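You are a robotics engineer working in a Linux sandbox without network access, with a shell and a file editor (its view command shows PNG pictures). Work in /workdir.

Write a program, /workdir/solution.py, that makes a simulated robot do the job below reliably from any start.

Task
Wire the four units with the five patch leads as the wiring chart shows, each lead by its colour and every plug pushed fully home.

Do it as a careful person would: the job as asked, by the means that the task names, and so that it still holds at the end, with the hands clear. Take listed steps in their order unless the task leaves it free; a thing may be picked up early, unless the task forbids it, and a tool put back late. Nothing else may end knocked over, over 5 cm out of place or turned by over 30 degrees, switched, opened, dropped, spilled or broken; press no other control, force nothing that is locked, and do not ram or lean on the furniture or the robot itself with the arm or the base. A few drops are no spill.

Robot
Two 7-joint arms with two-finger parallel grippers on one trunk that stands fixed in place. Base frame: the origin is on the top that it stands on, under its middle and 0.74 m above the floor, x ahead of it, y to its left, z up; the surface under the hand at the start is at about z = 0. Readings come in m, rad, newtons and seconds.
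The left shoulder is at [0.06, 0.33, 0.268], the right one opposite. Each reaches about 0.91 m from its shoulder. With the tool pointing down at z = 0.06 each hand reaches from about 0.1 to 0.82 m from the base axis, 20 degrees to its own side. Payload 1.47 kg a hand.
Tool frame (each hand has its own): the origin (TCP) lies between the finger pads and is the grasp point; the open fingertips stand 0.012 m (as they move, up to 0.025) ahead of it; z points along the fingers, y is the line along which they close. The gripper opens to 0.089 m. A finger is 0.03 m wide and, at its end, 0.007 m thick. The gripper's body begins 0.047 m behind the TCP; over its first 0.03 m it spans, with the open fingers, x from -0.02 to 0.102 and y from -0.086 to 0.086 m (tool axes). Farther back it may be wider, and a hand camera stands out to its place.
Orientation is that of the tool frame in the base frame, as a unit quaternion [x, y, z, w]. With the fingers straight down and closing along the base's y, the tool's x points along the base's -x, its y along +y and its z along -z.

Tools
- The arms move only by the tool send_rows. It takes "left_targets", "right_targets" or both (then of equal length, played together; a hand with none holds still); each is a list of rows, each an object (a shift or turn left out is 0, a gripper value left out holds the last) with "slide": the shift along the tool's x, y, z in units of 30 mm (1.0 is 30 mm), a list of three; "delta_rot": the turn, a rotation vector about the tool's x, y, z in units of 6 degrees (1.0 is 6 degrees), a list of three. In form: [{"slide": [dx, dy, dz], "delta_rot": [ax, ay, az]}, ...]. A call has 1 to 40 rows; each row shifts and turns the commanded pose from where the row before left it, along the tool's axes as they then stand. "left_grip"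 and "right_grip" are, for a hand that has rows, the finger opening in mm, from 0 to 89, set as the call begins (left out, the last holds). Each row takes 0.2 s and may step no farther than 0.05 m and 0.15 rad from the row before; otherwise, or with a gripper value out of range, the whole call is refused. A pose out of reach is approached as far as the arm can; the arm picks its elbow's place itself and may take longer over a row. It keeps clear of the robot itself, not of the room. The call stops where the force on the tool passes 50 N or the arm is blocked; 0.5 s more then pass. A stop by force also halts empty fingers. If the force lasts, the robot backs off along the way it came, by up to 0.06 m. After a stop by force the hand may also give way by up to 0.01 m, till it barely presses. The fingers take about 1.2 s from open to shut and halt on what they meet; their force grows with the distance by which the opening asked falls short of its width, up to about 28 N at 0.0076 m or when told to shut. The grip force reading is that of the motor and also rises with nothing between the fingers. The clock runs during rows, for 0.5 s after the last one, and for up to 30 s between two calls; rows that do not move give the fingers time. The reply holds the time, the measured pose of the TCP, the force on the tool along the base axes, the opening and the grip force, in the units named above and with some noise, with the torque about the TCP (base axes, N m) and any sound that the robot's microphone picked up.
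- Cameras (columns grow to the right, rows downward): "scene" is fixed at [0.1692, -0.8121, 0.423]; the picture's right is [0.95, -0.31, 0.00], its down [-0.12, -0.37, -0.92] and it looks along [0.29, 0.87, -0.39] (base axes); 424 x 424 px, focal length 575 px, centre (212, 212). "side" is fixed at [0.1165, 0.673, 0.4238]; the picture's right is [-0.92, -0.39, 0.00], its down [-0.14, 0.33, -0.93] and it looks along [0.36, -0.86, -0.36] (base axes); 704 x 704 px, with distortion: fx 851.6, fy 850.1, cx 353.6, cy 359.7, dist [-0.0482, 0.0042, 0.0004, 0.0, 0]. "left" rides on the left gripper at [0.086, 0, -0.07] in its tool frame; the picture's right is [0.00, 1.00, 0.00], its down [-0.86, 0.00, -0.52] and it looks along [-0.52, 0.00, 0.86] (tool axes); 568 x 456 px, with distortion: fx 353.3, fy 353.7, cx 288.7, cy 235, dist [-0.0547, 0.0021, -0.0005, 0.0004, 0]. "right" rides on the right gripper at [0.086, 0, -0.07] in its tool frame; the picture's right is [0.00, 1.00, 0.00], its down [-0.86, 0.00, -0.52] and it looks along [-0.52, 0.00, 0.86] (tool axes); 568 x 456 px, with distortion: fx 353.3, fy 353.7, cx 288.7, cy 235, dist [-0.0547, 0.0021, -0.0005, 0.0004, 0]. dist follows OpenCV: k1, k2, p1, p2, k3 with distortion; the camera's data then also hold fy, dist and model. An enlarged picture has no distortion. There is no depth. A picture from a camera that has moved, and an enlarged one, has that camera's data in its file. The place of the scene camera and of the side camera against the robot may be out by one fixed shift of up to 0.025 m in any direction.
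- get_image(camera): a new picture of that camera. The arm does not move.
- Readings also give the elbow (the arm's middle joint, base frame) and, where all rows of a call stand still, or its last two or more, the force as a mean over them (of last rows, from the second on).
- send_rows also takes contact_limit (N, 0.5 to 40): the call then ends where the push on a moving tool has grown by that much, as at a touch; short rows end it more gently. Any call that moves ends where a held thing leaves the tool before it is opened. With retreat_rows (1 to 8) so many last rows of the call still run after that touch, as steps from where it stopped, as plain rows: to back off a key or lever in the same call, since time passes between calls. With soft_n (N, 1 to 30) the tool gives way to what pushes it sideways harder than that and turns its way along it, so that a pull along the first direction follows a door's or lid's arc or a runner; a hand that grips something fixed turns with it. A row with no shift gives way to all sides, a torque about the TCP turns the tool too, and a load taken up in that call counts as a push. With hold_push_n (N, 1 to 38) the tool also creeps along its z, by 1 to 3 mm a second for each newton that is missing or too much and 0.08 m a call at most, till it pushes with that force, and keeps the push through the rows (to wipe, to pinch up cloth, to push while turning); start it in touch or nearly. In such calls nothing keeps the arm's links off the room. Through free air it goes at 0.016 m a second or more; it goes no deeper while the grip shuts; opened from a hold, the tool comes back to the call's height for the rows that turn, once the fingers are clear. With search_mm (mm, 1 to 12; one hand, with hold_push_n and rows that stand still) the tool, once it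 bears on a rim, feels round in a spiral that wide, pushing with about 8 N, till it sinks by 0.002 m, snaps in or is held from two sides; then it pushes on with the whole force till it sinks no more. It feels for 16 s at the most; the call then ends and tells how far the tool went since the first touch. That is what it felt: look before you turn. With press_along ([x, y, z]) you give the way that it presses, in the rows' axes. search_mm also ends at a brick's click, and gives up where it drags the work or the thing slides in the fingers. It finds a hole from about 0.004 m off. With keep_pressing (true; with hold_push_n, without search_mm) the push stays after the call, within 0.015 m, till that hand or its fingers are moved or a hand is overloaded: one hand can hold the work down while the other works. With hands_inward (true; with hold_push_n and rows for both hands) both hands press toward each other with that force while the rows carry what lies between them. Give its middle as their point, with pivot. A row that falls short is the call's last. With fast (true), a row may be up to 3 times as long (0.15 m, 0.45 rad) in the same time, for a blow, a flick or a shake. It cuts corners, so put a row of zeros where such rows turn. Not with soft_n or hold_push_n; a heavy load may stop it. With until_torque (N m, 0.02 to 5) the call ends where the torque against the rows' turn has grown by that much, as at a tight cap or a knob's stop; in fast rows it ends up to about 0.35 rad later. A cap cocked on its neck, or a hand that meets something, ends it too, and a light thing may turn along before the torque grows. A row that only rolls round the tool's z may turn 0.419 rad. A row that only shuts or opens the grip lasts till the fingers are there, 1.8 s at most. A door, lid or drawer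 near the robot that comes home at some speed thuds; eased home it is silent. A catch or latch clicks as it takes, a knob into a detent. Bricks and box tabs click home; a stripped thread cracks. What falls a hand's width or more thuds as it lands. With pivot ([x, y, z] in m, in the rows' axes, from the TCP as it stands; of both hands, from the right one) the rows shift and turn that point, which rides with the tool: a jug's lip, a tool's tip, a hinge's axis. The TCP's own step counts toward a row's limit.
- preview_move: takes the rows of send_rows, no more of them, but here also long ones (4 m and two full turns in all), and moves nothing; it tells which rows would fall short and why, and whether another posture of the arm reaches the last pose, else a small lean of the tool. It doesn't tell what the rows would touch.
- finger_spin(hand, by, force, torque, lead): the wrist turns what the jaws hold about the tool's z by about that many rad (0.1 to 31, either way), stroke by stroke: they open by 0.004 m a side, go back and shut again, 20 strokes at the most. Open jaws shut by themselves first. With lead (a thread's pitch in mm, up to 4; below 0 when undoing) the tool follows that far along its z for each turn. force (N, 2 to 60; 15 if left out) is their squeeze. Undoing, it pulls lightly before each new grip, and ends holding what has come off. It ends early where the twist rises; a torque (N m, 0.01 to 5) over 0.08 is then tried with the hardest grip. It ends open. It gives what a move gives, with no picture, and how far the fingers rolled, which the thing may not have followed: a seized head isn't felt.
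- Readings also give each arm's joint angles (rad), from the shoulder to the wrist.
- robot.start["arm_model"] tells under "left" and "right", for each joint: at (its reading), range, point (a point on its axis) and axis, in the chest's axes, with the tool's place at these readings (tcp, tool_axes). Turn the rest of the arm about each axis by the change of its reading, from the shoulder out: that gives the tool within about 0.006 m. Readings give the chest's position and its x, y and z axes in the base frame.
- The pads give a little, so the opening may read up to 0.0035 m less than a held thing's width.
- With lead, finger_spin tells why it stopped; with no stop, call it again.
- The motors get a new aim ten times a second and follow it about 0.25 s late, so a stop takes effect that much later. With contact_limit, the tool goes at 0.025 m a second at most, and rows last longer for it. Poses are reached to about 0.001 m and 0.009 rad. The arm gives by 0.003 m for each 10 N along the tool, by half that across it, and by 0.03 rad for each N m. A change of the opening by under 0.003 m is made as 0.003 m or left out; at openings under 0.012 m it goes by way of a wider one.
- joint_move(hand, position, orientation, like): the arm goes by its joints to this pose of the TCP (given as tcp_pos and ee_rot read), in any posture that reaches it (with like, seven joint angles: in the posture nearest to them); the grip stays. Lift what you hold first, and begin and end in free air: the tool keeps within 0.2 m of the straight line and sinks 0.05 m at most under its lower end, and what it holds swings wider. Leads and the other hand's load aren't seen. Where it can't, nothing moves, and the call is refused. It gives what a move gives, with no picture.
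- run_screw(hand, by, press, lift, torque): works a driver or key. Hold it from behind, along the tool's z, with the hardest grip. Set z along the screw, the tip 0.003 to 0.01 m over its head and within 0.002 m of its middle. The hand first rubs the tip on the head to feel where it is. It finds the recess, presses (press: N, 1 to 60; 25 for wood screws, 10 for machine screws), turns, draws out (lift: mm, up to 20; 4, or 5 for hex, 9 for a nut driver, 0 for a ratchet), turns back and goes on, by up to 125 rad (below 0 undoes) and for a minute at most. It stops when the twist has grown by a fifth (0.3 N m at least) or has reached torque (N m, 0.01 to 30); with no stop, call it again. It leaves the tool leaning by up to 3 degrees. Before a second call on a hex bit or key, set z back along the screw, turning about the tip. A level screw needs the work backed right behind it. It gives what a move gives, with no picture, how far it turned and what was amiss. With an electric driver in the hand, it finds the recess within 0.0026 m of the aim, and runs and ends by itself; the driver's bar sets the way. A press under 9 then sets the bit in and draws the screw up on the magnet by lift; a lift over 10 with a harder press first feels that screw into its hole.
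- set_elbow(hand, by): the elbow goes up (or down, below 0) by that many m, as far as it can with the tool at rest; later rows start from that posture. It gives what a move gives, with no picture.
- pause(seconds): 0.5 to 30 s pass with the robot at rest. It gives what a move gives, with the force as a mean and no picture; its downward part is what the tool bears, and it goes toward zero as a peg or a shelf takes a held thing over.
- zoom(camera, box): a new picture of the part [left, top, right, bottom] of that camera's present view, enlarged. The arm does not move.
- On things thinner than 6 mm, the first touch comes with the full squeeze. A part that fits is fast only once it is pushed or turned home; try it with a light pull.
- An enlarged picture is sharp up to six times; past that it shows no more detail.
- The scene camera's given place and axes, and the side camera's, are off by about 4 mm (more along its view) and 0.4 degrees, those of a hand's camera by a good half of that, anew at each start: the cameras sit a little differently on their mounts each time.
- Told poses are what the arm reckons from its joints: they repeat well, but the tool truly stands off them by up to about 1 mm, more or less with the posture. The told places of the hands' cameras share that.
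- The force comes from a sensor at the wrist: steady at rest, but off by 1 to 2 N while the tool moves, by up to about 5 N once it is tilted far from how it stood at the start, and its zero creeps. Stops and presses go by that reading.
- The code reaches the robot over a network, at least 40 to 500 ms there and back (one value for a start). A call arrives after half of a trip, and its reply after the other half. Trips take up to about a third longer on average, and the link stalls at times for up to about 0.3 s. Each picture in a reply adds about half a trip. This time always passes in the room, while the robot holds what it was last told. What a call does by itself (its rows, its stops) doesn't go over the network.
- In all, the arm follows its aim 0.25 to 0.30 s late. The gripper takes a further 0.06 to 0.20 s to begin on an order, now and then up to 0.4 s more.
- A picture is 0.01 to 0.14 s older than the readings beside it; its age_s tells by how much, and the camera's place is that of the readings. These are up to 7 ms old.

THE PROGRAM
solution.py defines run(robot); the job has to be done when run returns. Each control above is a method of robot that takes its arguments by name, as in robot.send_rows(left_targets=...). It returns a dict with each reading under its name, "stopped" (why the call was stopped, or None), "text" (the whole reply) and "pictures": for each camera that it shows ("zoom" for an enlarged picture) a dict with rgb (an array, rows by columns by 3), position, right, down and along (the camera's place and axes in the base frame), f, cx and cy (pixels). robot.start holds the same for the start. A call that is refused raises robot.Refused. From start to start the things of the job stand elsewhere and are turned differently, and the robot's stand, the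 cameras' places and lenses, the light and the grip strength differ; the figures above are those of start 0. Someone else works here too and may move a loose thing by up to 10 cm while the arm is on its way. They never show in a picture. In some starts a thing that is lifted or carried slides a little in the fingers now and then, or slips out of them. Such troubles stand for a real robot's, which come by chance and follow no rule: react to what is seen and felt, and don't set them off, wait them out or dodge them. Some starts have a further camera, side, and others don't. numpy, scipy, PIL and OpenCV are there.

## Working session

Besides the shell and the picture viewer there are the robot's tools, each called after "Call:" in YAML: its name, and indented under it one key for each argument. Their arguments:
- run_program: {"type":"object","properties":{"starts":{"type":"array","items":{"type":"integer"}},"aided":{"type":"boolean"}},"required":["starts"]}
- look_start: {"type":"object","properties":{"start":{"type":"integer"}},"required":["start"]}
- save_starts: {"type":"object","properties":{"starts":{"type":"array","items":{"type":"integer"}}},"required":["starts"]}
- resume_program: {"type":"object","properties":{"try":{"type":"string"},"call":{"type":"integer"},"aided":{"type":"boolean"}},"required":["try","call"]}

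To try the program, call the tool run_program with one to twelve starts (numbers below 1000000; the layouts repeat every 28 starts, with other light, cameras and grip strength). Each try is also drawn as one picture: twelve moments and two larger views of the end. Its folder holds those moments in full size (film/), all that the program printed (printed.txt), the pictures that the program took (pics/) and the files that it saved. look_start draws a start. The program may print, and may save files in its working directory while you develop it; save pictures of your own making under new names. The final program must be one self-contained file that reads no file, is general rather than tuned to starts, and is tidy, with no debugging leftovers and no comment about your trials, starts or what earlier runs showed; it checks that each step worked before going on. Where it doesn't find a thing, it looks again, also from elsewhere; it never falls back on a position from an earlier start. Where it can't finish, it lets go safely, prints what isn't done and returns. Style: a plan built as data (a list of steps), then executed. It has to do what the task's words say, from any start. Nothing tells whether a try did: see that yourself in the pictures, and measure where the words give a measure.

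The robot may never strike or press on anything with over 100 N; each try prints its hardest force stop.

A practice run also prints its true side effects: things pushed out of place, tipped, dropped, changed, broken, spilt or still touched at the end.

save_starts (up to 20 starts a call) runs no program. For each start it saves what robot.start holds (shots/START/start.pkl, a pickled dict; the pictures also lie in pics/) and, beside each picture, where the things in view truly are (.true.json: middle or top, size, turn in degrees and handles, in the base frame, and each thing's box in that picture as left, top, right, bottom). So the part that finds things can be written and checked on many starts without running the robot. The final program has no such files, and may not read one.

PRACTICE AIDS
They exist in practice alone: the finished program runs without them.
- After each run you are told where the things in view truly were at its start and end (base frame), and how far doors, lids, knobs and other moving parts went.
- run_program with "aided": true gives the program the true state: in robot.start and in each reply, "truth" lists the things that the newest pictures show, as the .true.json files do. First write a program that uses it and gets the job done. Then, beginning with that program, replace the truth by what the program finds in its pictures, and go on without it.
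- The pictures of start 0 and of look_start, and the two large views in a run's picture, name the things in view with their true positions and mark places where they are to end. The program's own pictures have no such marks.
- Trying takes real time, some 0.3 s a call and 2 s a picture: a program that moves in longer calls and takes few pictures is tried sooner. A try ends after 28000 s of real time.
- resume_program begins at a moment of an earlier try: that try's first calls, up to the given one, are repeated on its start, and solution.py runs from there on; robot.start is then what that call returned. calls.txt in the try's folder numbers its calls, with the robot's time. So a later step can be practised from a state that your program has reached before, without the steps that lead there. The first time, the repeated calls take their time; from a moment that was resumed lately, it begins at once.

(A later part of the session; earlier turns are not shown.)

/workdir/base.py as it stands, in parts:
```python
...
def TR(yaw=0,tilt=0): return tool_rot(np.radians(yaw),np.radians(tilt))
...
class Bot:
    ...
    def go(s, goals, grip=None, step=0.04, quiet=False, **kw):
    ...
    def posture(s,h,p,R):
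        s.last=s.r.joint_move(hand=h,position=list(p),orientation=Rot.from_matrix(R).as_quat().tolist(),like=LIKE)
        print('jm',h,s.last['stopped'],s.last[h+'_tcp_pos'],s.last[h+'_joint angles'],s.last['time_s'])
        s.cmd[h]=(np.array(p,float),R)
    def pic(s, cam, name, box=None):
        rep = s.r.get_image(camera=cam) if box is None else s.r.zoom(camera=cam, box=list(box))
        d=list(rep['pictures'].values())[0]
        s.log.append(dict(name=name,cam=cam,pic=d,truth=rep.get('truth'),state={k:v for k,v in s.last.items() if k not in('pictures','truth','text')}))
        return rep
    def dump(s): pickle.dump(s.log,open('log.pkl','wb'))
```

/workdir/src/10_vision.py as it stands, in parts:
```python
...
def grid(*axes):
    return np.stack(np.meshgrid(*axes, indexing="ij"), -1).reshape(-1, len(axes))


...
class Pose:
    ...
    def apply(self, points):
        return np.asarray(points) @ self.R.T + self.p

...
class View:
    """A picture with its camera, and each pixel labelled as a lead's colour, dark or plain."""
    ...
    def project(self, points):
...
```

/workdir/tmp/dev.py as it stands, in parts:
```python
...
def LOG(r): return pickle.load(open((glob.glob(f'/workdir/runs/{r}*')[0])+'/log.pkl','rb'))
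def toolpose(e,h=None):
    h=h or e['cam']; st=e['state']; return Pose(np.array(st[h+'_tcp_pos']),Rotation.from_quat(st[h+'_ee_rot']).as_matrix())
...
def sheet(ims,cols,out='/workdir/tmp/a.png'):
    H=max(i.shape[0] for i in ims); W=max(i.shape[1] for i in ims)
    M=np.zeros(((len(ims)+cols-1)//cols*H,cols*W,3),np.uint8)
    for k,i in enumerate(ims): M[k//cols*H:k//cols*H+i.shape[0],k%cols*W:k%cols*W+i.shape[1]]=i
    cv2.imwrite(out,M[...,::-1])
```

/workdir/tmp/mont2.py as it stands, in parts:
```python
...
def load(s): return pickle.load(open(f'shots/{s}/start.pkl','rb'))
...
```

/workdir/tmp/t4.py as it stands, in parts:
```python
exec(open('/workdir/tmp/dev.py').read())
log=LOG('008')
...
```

View /workdir/tmp/a.png

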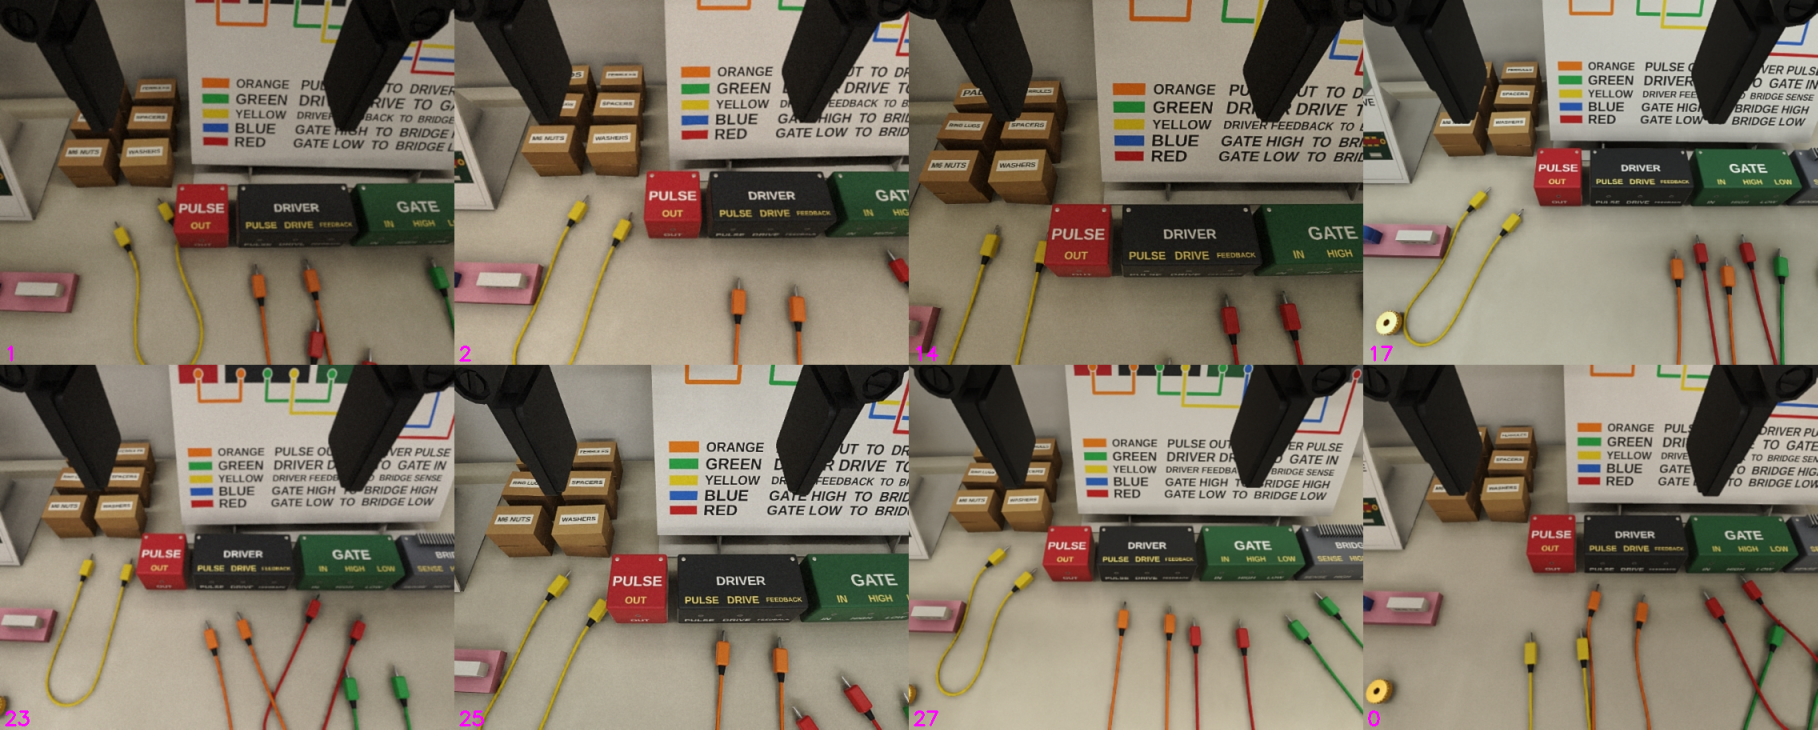

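View /workdir/start0/pics/000_side.png

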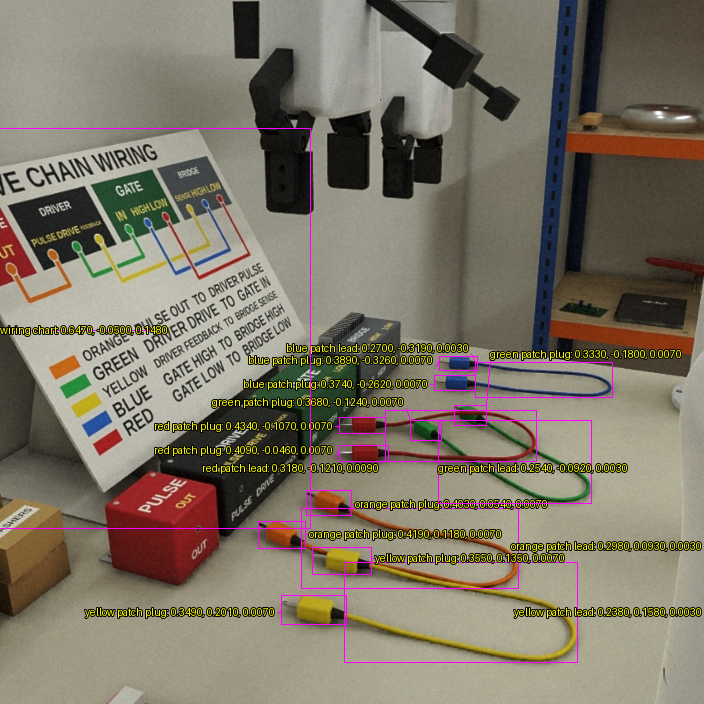

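```bash
cd /workdir && head -c 1500 runs/008_start0/calls.txt; ls runs/008_start0 runs/008_start0/pics | head -50; cat runs/008_start0/pics/$(ls runs/008_start0/pics | grep json | sed -n 12p) | head -c 800; df -h /workdir | tail -1; cat tmp/kin.py
cat base.py > solution.py; cat >> solution.py <<'E'

def run(robot):
    b = Bot(robot)
    PARK={'left':([0.30,0.30,0.25],TR()),'right':([0.30,-0.30,0.25],TR())}
    b.go(PARK,quiet=True)
    for h in PARK: b.posture(h,*PARK[h])
    # right camera looks horizontally at the left hand
    b.go({'right':([0.33,-0.12,0.25],TR(45,45))},quiet=True)
    b.go({'right':([0.36,-0.10,0.27],TR(60,59))},quiet=True)
    for yaw,grip in ((60,22),(60,14),(150,22)):
        b.go({'left':([0.36+0.125*0.5,-0.10+0.125*0.866+0.02,0.215],TR(yaw))},grip=grip,step=0.02)
        b.last=robot.pause(seconds=1.5)
        b.pic('right','grip')
        b.pic('scene','grip',[180,40,340,200])
    b.dump()
E
```

```text
1 1.8 s send_rows
2 6.2 s joint_move
3 10.8 s joint_move
4 10.9 s get_image
5 12.9 s send_rows
6 14.1 s pause
7 14.3 s zoom
8 16.3 s send_rows
9 17.5 s pause
10 17.8 s zoom
11 21.6 s send_rows
12 22.8 s pause
13 22.9 s zoom
14 25.1 s send_rows
15 26.3 s pause
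16 26.6 s zoom
17 28.9 s send_rows
18 30.1 s pause
19 30.3 s zoom
20 33.9 s send_rows
21 35.1 s pause
22 35.2 s zoom
23 39.6 s send_rows
24 41.7 s send_rows
25 41.9 s get_image
26 43.5 s send_rows
27 44.8 s send_rows
28 46.3 s send_rows
29 46.6 s zoom
30 48.0 s send_rows
31 49.3 s send_rows
32 50.5 s pause
33 50.8 s zoom
34 51.8 s send_rows
35 52.7 s send_rows
36 53.7 s send_rows
37 54.6 s send_rows
38 55.5 s send_rows
39 56.4 s send_rows
40 57.4 s send_rows
41 58.3 s send_rows
42 59.2 s send_rows
43 60.1 s send_rows
44 61.0 s send_rows
45 61.9 s send_rows
46 62.9 s send_rows
47 63.8 s send_rows
48 64.7 s send_rows
49 65.6 s send_rows
50 66.4 s send_rows
51 67.3 s send_rows
52 68.2 s send_rows
53 69.1 s send_rows
54 70.2 s send_rows
55 71.0 s send_rows
56 71.2 s zoom
57 72.2 s send_rows
58 73.1 s send_rows
59 74.1 s send_rows
60 75.0 s send_rows
61 75.9 s send_rows
62 76.8 s send_rows
63 77.7 s send_rows
64 78.6 s send_rows
65 79.5 s send_rows
66 80.4 s send_rows
67 81.7 s send_rows
68 83.2 s send_rows
69 84.5 s send_rows
70 84.7 s get_image
71 86.1 s send_rows
72 87.4 s send_rows
73 88.7 s send_rows
74 88.9 s zoom
75 90.3 s send_rows
76 91.6 s send_rows
77 92.8 s pause
78 92.9 s zoom
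79 93.9 s send_rows
80 94.8 s send_rruns/008_start0:
calls.txt
film
film.png
log.pkl
pics
printed.txt
solution.py

runs/008_start0/pics:
000_left.json
000_left.png
000_right.json
000_right.png
000_scene.json
000_scene.png
000_side.json
000_side.png
005_right.json
005_right.png
009_zoom.json
009_zoom.png
012_zoom.json
012_zoom.png
016_zoom.json
016_zoom.png
019_zoom.json
019_zoom.png
023_zoom.json
023_zoom.png
027_zoom.json
027_zoom.png
031_left.json
031_left.png
035_zoom.json
035_zoom.png
040_zoom.json
040_zoom.png
067_zoom.json
067_zoom.png
083_left.json
083_left.png
088_zoom.json
088_zoom.png
093_zoom.json
093_zoom.png
118_zoom.json
118_zoom.png
{"position": [0.2748, 0.1001, 0.1896], "right": [-0.0011, 1.0, 0.001], "down": [0.8565, 0.0003, 0.5162], "along": [0.5162, 0.0014, -0.8565], "f": 353.3, "cx": 288.7, "cy": 235.0, "fy": 353.7, "dist": [-0.0547, 0.0021, -0.0005, 0.0004, 0], "model": "radial", "age_s": 0.043}/dev/vda        252G  1.7G   80G   3% /
import sys; sys.path.insert(0,'.')
import numpy as np, pickle
from base import *
d=pickle.load(open('shots/0/start.pkl','rb'))
class Kin:
    def __init__(s,m):
        s.at=np.array(m['at']); s.rng=np.array(m['range']); s.pt=np.array(m['point'])+[0,0,0.268]; s.ax=np.array(m['axis']); s.ax/=np.linalg.norm(s.ax,axis=1)[:,None]
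        s.tcp=np.array(m['tcp'])+[0,0,0.268]; s.R=np.array(m['tool_axes']).T
    def fk(s,q):
        R=np.eye(3);t=np.zeros(3);P=[];A=[]
        rs=Rot.from_rotvec(s.ax*(q-s.at)[:,None]).as_matrix()
        for i in range(7):
            P.append(R@s.pt[i]+t);A.append(R@s.ax[i])
            t=t+R@(s.pt[i]-rs[i]@s.pt[i]);R=R@rs[i]
        return R@s.tcp+t,R@s.R,np.array(P),np.array(A)
    def ik(s,p,R,q0,pref=None,it=150):
        q=q0.copy(); pref=q0 if pref is None else pref
        for k in range(it):
            x,Q,P,A=s.fk(q)
            e=np.r_[p-x,0.3*Rot.from_matrix(R@Q.T).as_rotvec()]
            J=np.vstack([np.cross(A,x-P).T,0.3*A.T])
            Ji=J.T@np.linalg.inv(J@J.T+1e-4*np.eye(6))
            dq=Ji@e+(np.eye(7)-np.linalg.pinv(J)@J)@(pref-q)*(0.3 if k<it-20 else 0)
            q=q+dq*min(1,0.3/np.abs(dq).max())
        return q,np.linalg.norm(e),P[3]
if __name__=='__main__':
    K={h:Kin(d['arm_model'][h]) for h in ('left','right')}
    k=K['right']
    print(k.fk(np.array([1.093, 0.288, -0.536, 2.264, 0.269, 0.679, -2.789]))[0])
    for p in ([0.44,-0.33,0.057],[0.4,-0.38,0.03],[0.44,-0.087,0.057],[0.44,0.1,0.057],[0.44,0.2,0.057],[0.44,0.25,0.057],[0.44,0.3,0.057],[0.28,-0.15,0.03]):
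        for pref in (k.at,k.at+[0.3,-0.4,-0.3,0,-0.4,0.2,0]):
            q,e,el=k.ik(np.array(p),tool_rot(0),k.at,np.array(pref))
            print(p,np.round(q,2),round(e,4),np.round(el,2),'max yaw',round(np.degrees(q[6]+3.054)))
```

```bash
cd /workdir && cat base.py > solution.py; cat >> solution.py <<'E'

def run(robot):
    b = Bot(robot)
    PARK={'left':([0.30,0.30,0.25],TR()),'right':([0.30,-0.30,0.25],TR())}
    b.go(PARK,quiet=True)
    for h in PARK: b.posture(h,*PARK[h])
    R=TR(113,21)
    for R,grip in ((R,22),(R,14),(R@Rot.from_euler('z',90,degrees=True).as_matrix(),22)):
        b.go({'left':([0.28,0.286,0.23],R)},grip=grip)
        b.last=robot.pause(seconds=1.5)
        b.pic('side','grip',[190,200,520,530]); b.log[-1]['cam']='left'
    b.go(PARK,grip=89,quiet=True)
    h='right'
    for p,t in (([0.38,-0.05,0.25],50),([0.30,-0.05,0.26],45)):
        b.go({h:(p,TR(0,t))}); b.pic(h,'chart')
    b.dump()
E
```

```text
(no output)
```

Call:
run_program:
  starts: [0]
  aided: true

```text
start 0: the program ran to its end; ended at 33 s after 17 calls; force stops 0; side effects: none; picture: runs/009_start0/film.png
truly, at the start (base frame, m): orange patch lead middle [0.298, 0.093, 0.003]; orange patch plug middle [0.419, 0.118, 0.007], turned -104.0 degrees; orange patch plug middle [0.403, 0.054, 0.007], turned -104.0 degrees; green patch lead middle [0.254, -0.092, 0.003]; green patch plug middle [0.368, -0.124, 0.007], turned -122.0 degrees; green patch plug middle [0.333, -0.18, 0.007], turned -122.0 degrees; yellow patch lead middle [0.238, 0.158, 0.003]; yellow patch plug middle [0.349, 0.201, 0.007], turned -85.0 degrees; yellow patch plug middle [0.355, 0.135, 0.007], turned -85.0 degrees; blue patch lead middle [0.27, -0.319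, 0.003]; blue patch plug middle [0.374, -0.262, 0.007], turned -77.0 degrees; blue patch plug middle [0.389, -0.326, 0.007], turned -77.0 degrees; red patch lead middle [0.318, -0.121, 0.009]; red patch plug middle [0.409, -0.046, 0.007], turned -67.0 degrees; red patch plug middle [0.434, -0.107, 0.007], turned -67.0 degrees; wiring chart middle [0.647, -0.05, 0.148], turned -90.0 degrees
truly, at the end (base frame, m): orange patch lead middle [0.298, 0.093, 0.003]; orange patch plug middle [0.419, 0.118, 0.007], turned -104.0 degrees; orange patch plug middle [0.403, 0.054, 0.007], turned -104.0 degrees; green patch lead middle [0.254, -0.092, 0.003]; green patch plug middle [0.368, -0.124, 0.007], turned -122.0 degrees; green patch plug middle [0.333, -0.18, 0.007], turned -122.0 degrees; yellow patch lead middle [0.238, 0.158, 0.003]; yellow patch plug middle [0.349, 0.201, 0.007], turned -85.0 degrees; yellow patch plug middle [0.355, 0.135, 0.007], turned -85.0 degrees; blue patch lead middle [0.27, -0.319, 0.003]; blue patch plug middle [0.374, -0.262, 0.007], turned -77.0 degrees; blue patch plug middle [0.389, -0.326, 0.007], turned -77.0 degrees; red patch lead middle [0.318, -0.121, 0.009]; red patch plug middle [0.409, -0.046, 0.007], turned -67.0 degrees; red patch plug middle [0.434, -0.107, 0.007], turned -67.0 degrees; brass thumb nut middle [0.297, 0.379, 0.009], turned -90.0 degrees
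jm left None [0.3003, 0.3005, 0.2497] [-1.688, 1.414, 2.396, 2.564, -0.766, 1.84, -2.084] 6.2
jm right None [0.3001, -0.3006, 0.2501] [-1.693, 1.415, 2.4, 2.566, -0.764, 1.836, -2.087] 10.8
go left [0.28  0.286 0.23 ] err [-0.1 -0.3 -0.3] [-0.06  0.07 -0.17] None w 0.0215 t 14.9 [-2.07  0.75  2.65  2.57 -0.47  1.62 -0.36]
go left [0.28  0.286 0.23 ] err [-0.2 -0.2 -0.4] [ 0.05 -0.   -0.09] None w 0.0137 t 18.6 [-2.07  0.75  2.65  2.57 -0.47  1.62 -0.36]
go left [0.28  0.286 0.23 ] err [ 0.   0.6 -0.5] [-0.14  0.3  -0.07] None w 0.0215 t 24.6 [-1.68  0.96  2.39  2.53 -0.63  1.8  -1.68]
go right [ 0.38 -0.05  0.25] err [-1.   0.4 -0.7] [-0.2   0.1   0.16] None w 0.0889 t 31.3 [-1.26  0.62  2.39  2.59 -1.43  1.18 -1.24]
go right [ 0.3  -0.05  0.26] err [-0.1  0.8  0.1] [ 0.04 -0.28 -0.11] None w 0.0889 t 32.9 [-1.19  0.71  2.58  2.62 -1.2   1.35 -1.22]
```

```bash
cd /workdir && cat > tmp/t6.py <<'E'
exec(open('/workdir/tmp/dev.py').read())
log=LOG('009'); ims=[]
for k,e in enumerate(log[:3]):
    v=View(e['pic'],e['pic']['position']); T=toolpose(e)
    # orthographic resample in the tool plane, 5 px/mm
    a=np.arange(-70,70,0.2)*MM; z=np.arange(-75,45,0.2)*MM
    G=grid(z,a); P=np.c_[0*G[:,0],G[:,1],G[:,0]] if k<2 else np.c_[G[:,1],0*G[:,0],G[:,0]]
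    uv=v.project(T.apply(P)).reshape(len(z),len(a),2).astype(np.float32)
    im=cv2.remap((255*(v.rgb/255)**0.6).astype(np.uint8),uv[...,0],uv[...,1],cv2.INTER_LINEAR)
    for g in range(0,700,50): cv2.line(im,(g,0),(g,599),(0,200,255),1); 
    for g in range(25,600,50): cv2.line(im,(0,g),(699,g),(0,200,255),1); cv2.putText(im,str(g//5-75),(2,g),0,0.45,(255,0,255),1)
    ims.append(im)
ims+= [e['pic']['rgb'][::-1,::-1] for e in log[3:]]
sheet(ims,3)
E
python3 tmp/t6.py
```

```text
(no output)
```

View /workdir/tmp/a.png

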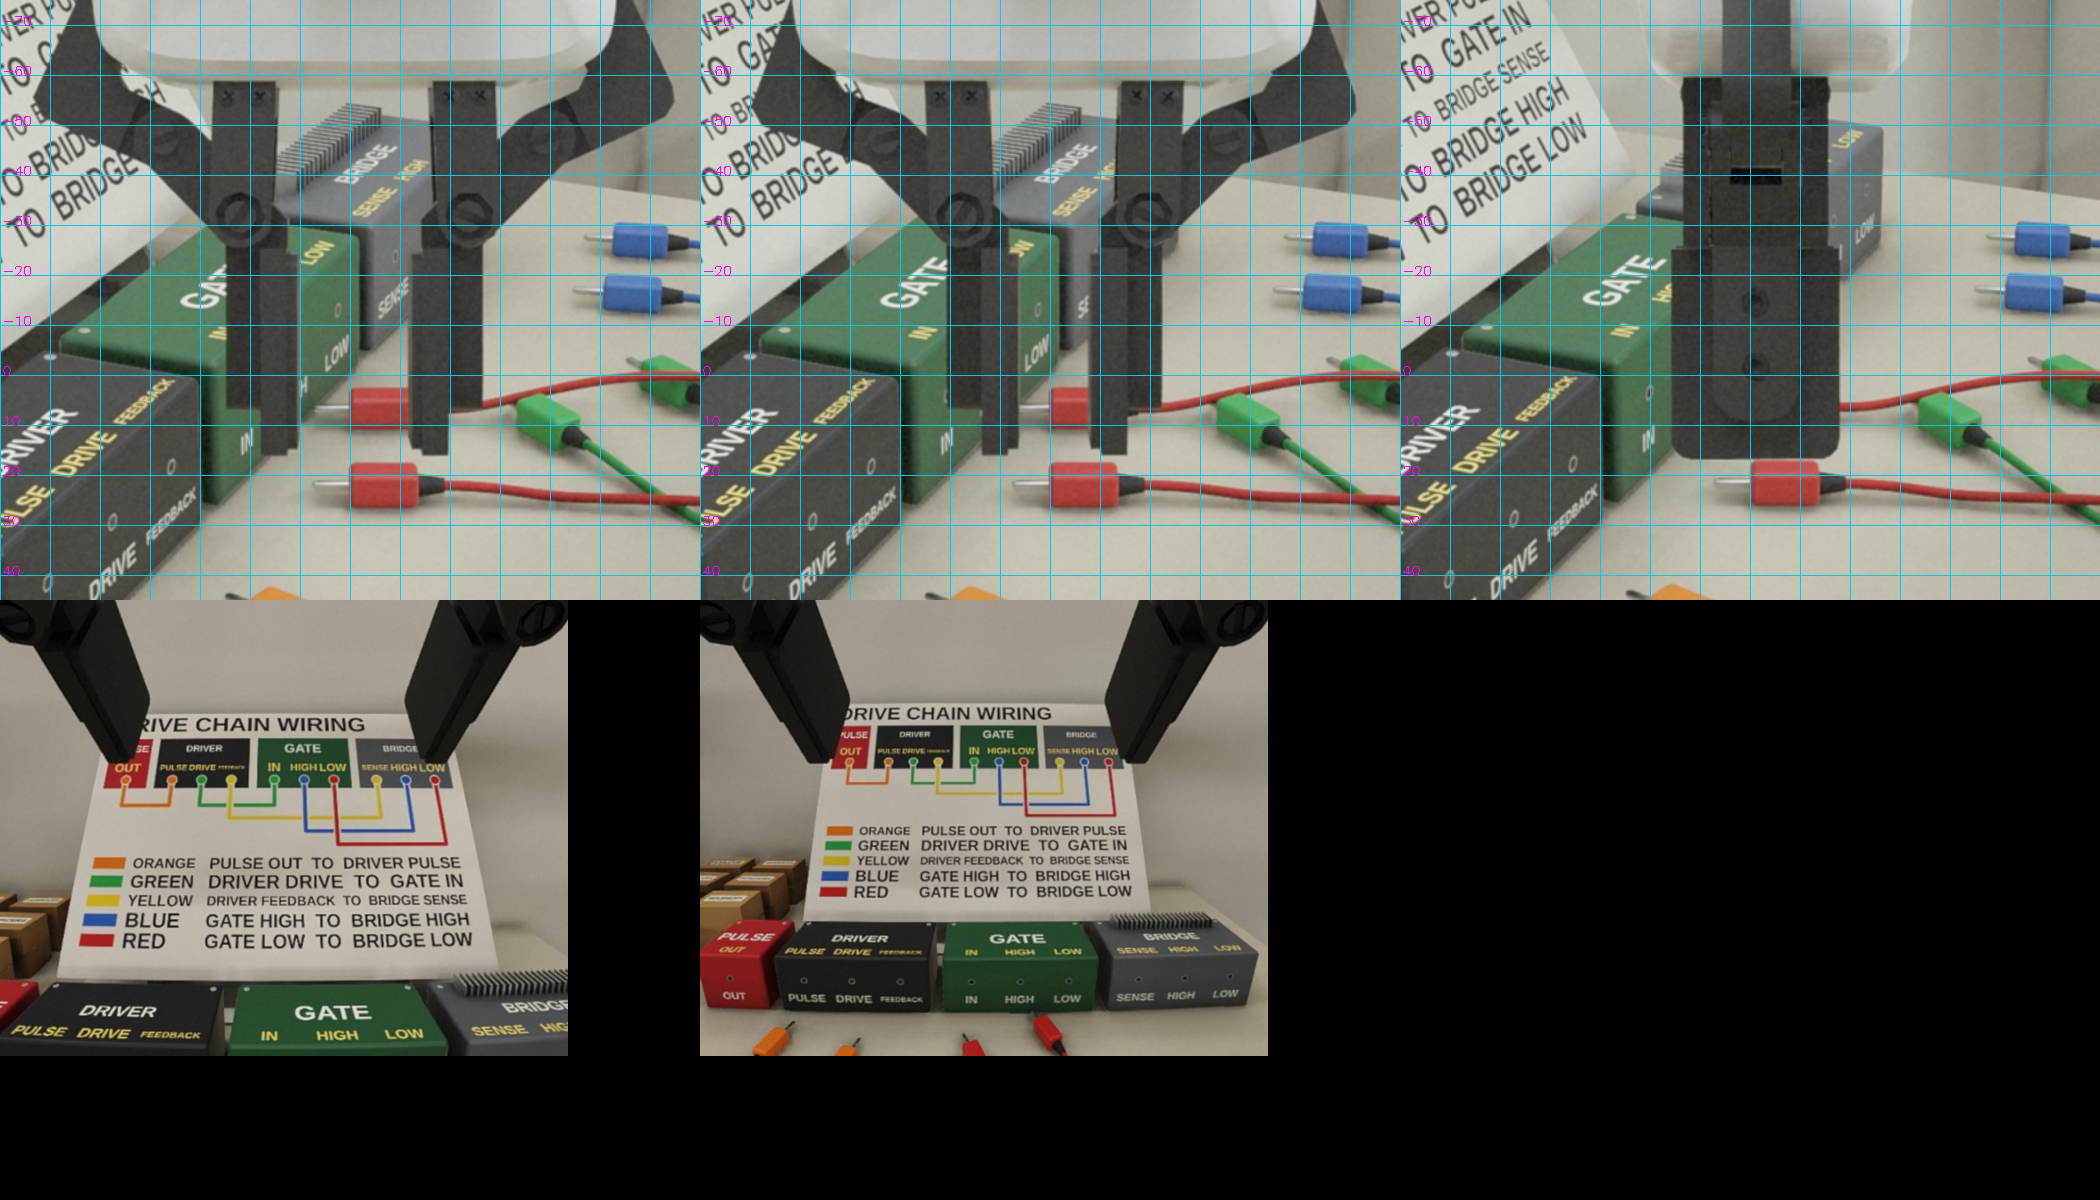

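```bash
cd /workdir && python3 - <<'E'
import pickle,numpy as np
from scipy.spatial.transform import Rotation as R
X=[]
for s in range(28):
    d=pickle.load(open(f'shots/{s}/start.pkl','rb'))
    for h in('left','right'):
        p=d['pictures'][h]; Q=R.from_quat(d[h+'_ee_rot']).as_matrix()
        X.append(np.r_[Q.T@(np.array(p['position'])-d[h+'_tcp_pos'])*1000,Q.T@p['along']*1000,p['f'],p['cx'],p['cy'],p['rgb'].shape[:2],p.get('dist',[0])[0]*100,np.array(d[h+'_tcp_pos'])*1000])
X=np.array(X); np.set_printoptions(precision=1,suppress=True,linewidth=200); print(X.mean(0));print(X.std(0)); print(X.min(0)); print(X.max(0))
E
python3 - <<'E'
import cv2,glob
print(sorted(glob.glob('/workdir/runs/007_start0/film/*')))
E
```

```text
[  85.4    0.   -69.6 -516.9    0.2  856.1  353.3  288.7  235.   456.   568.    -5.5  399.1  -53.3  309.1]
[  0.7   0.6   0.5   0.9   1.    0.5   0.    0.    0.    0.    0.    0.   32.4 173.   29.3]
[  84.3   -1.3  -70.4 -518.8   -2.2  854.9  353.3  288.7  235.   456.   568.    -5.5  336.4 -329.5  260.3]
[  86.7    1.4  -68.7 -515.2    2.2  857.1  353.3  288.7  235.   456.   568.    -5.5  479.2  174.6  369.9]
['/workdir/runs/007_start0/film/00_0s.png', '/workdir/runs/007_start0/film/01_22s.png', '/workdir/runs/007_start0/film/02_42s.png', '/workdir/runs/007_start0/film/03_67s.png', '/workdir/runs/007_start0/film/04_86s.png', '/workdir/runs/007_start0/film/05_117s.png', '/workdir/runs/007_start0/film/06_146s.png', '/workdir/runs/007_start0/film/07_172s.png', '/workdir/runs/007_start0/film/08_207s.png', '/workdir/runs/007_start0/film/09_252s.png', '/workdir/runs/007_start0/film/10_287s.png', '/workdir/runs/007_start0/film/11_324s.png']
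```

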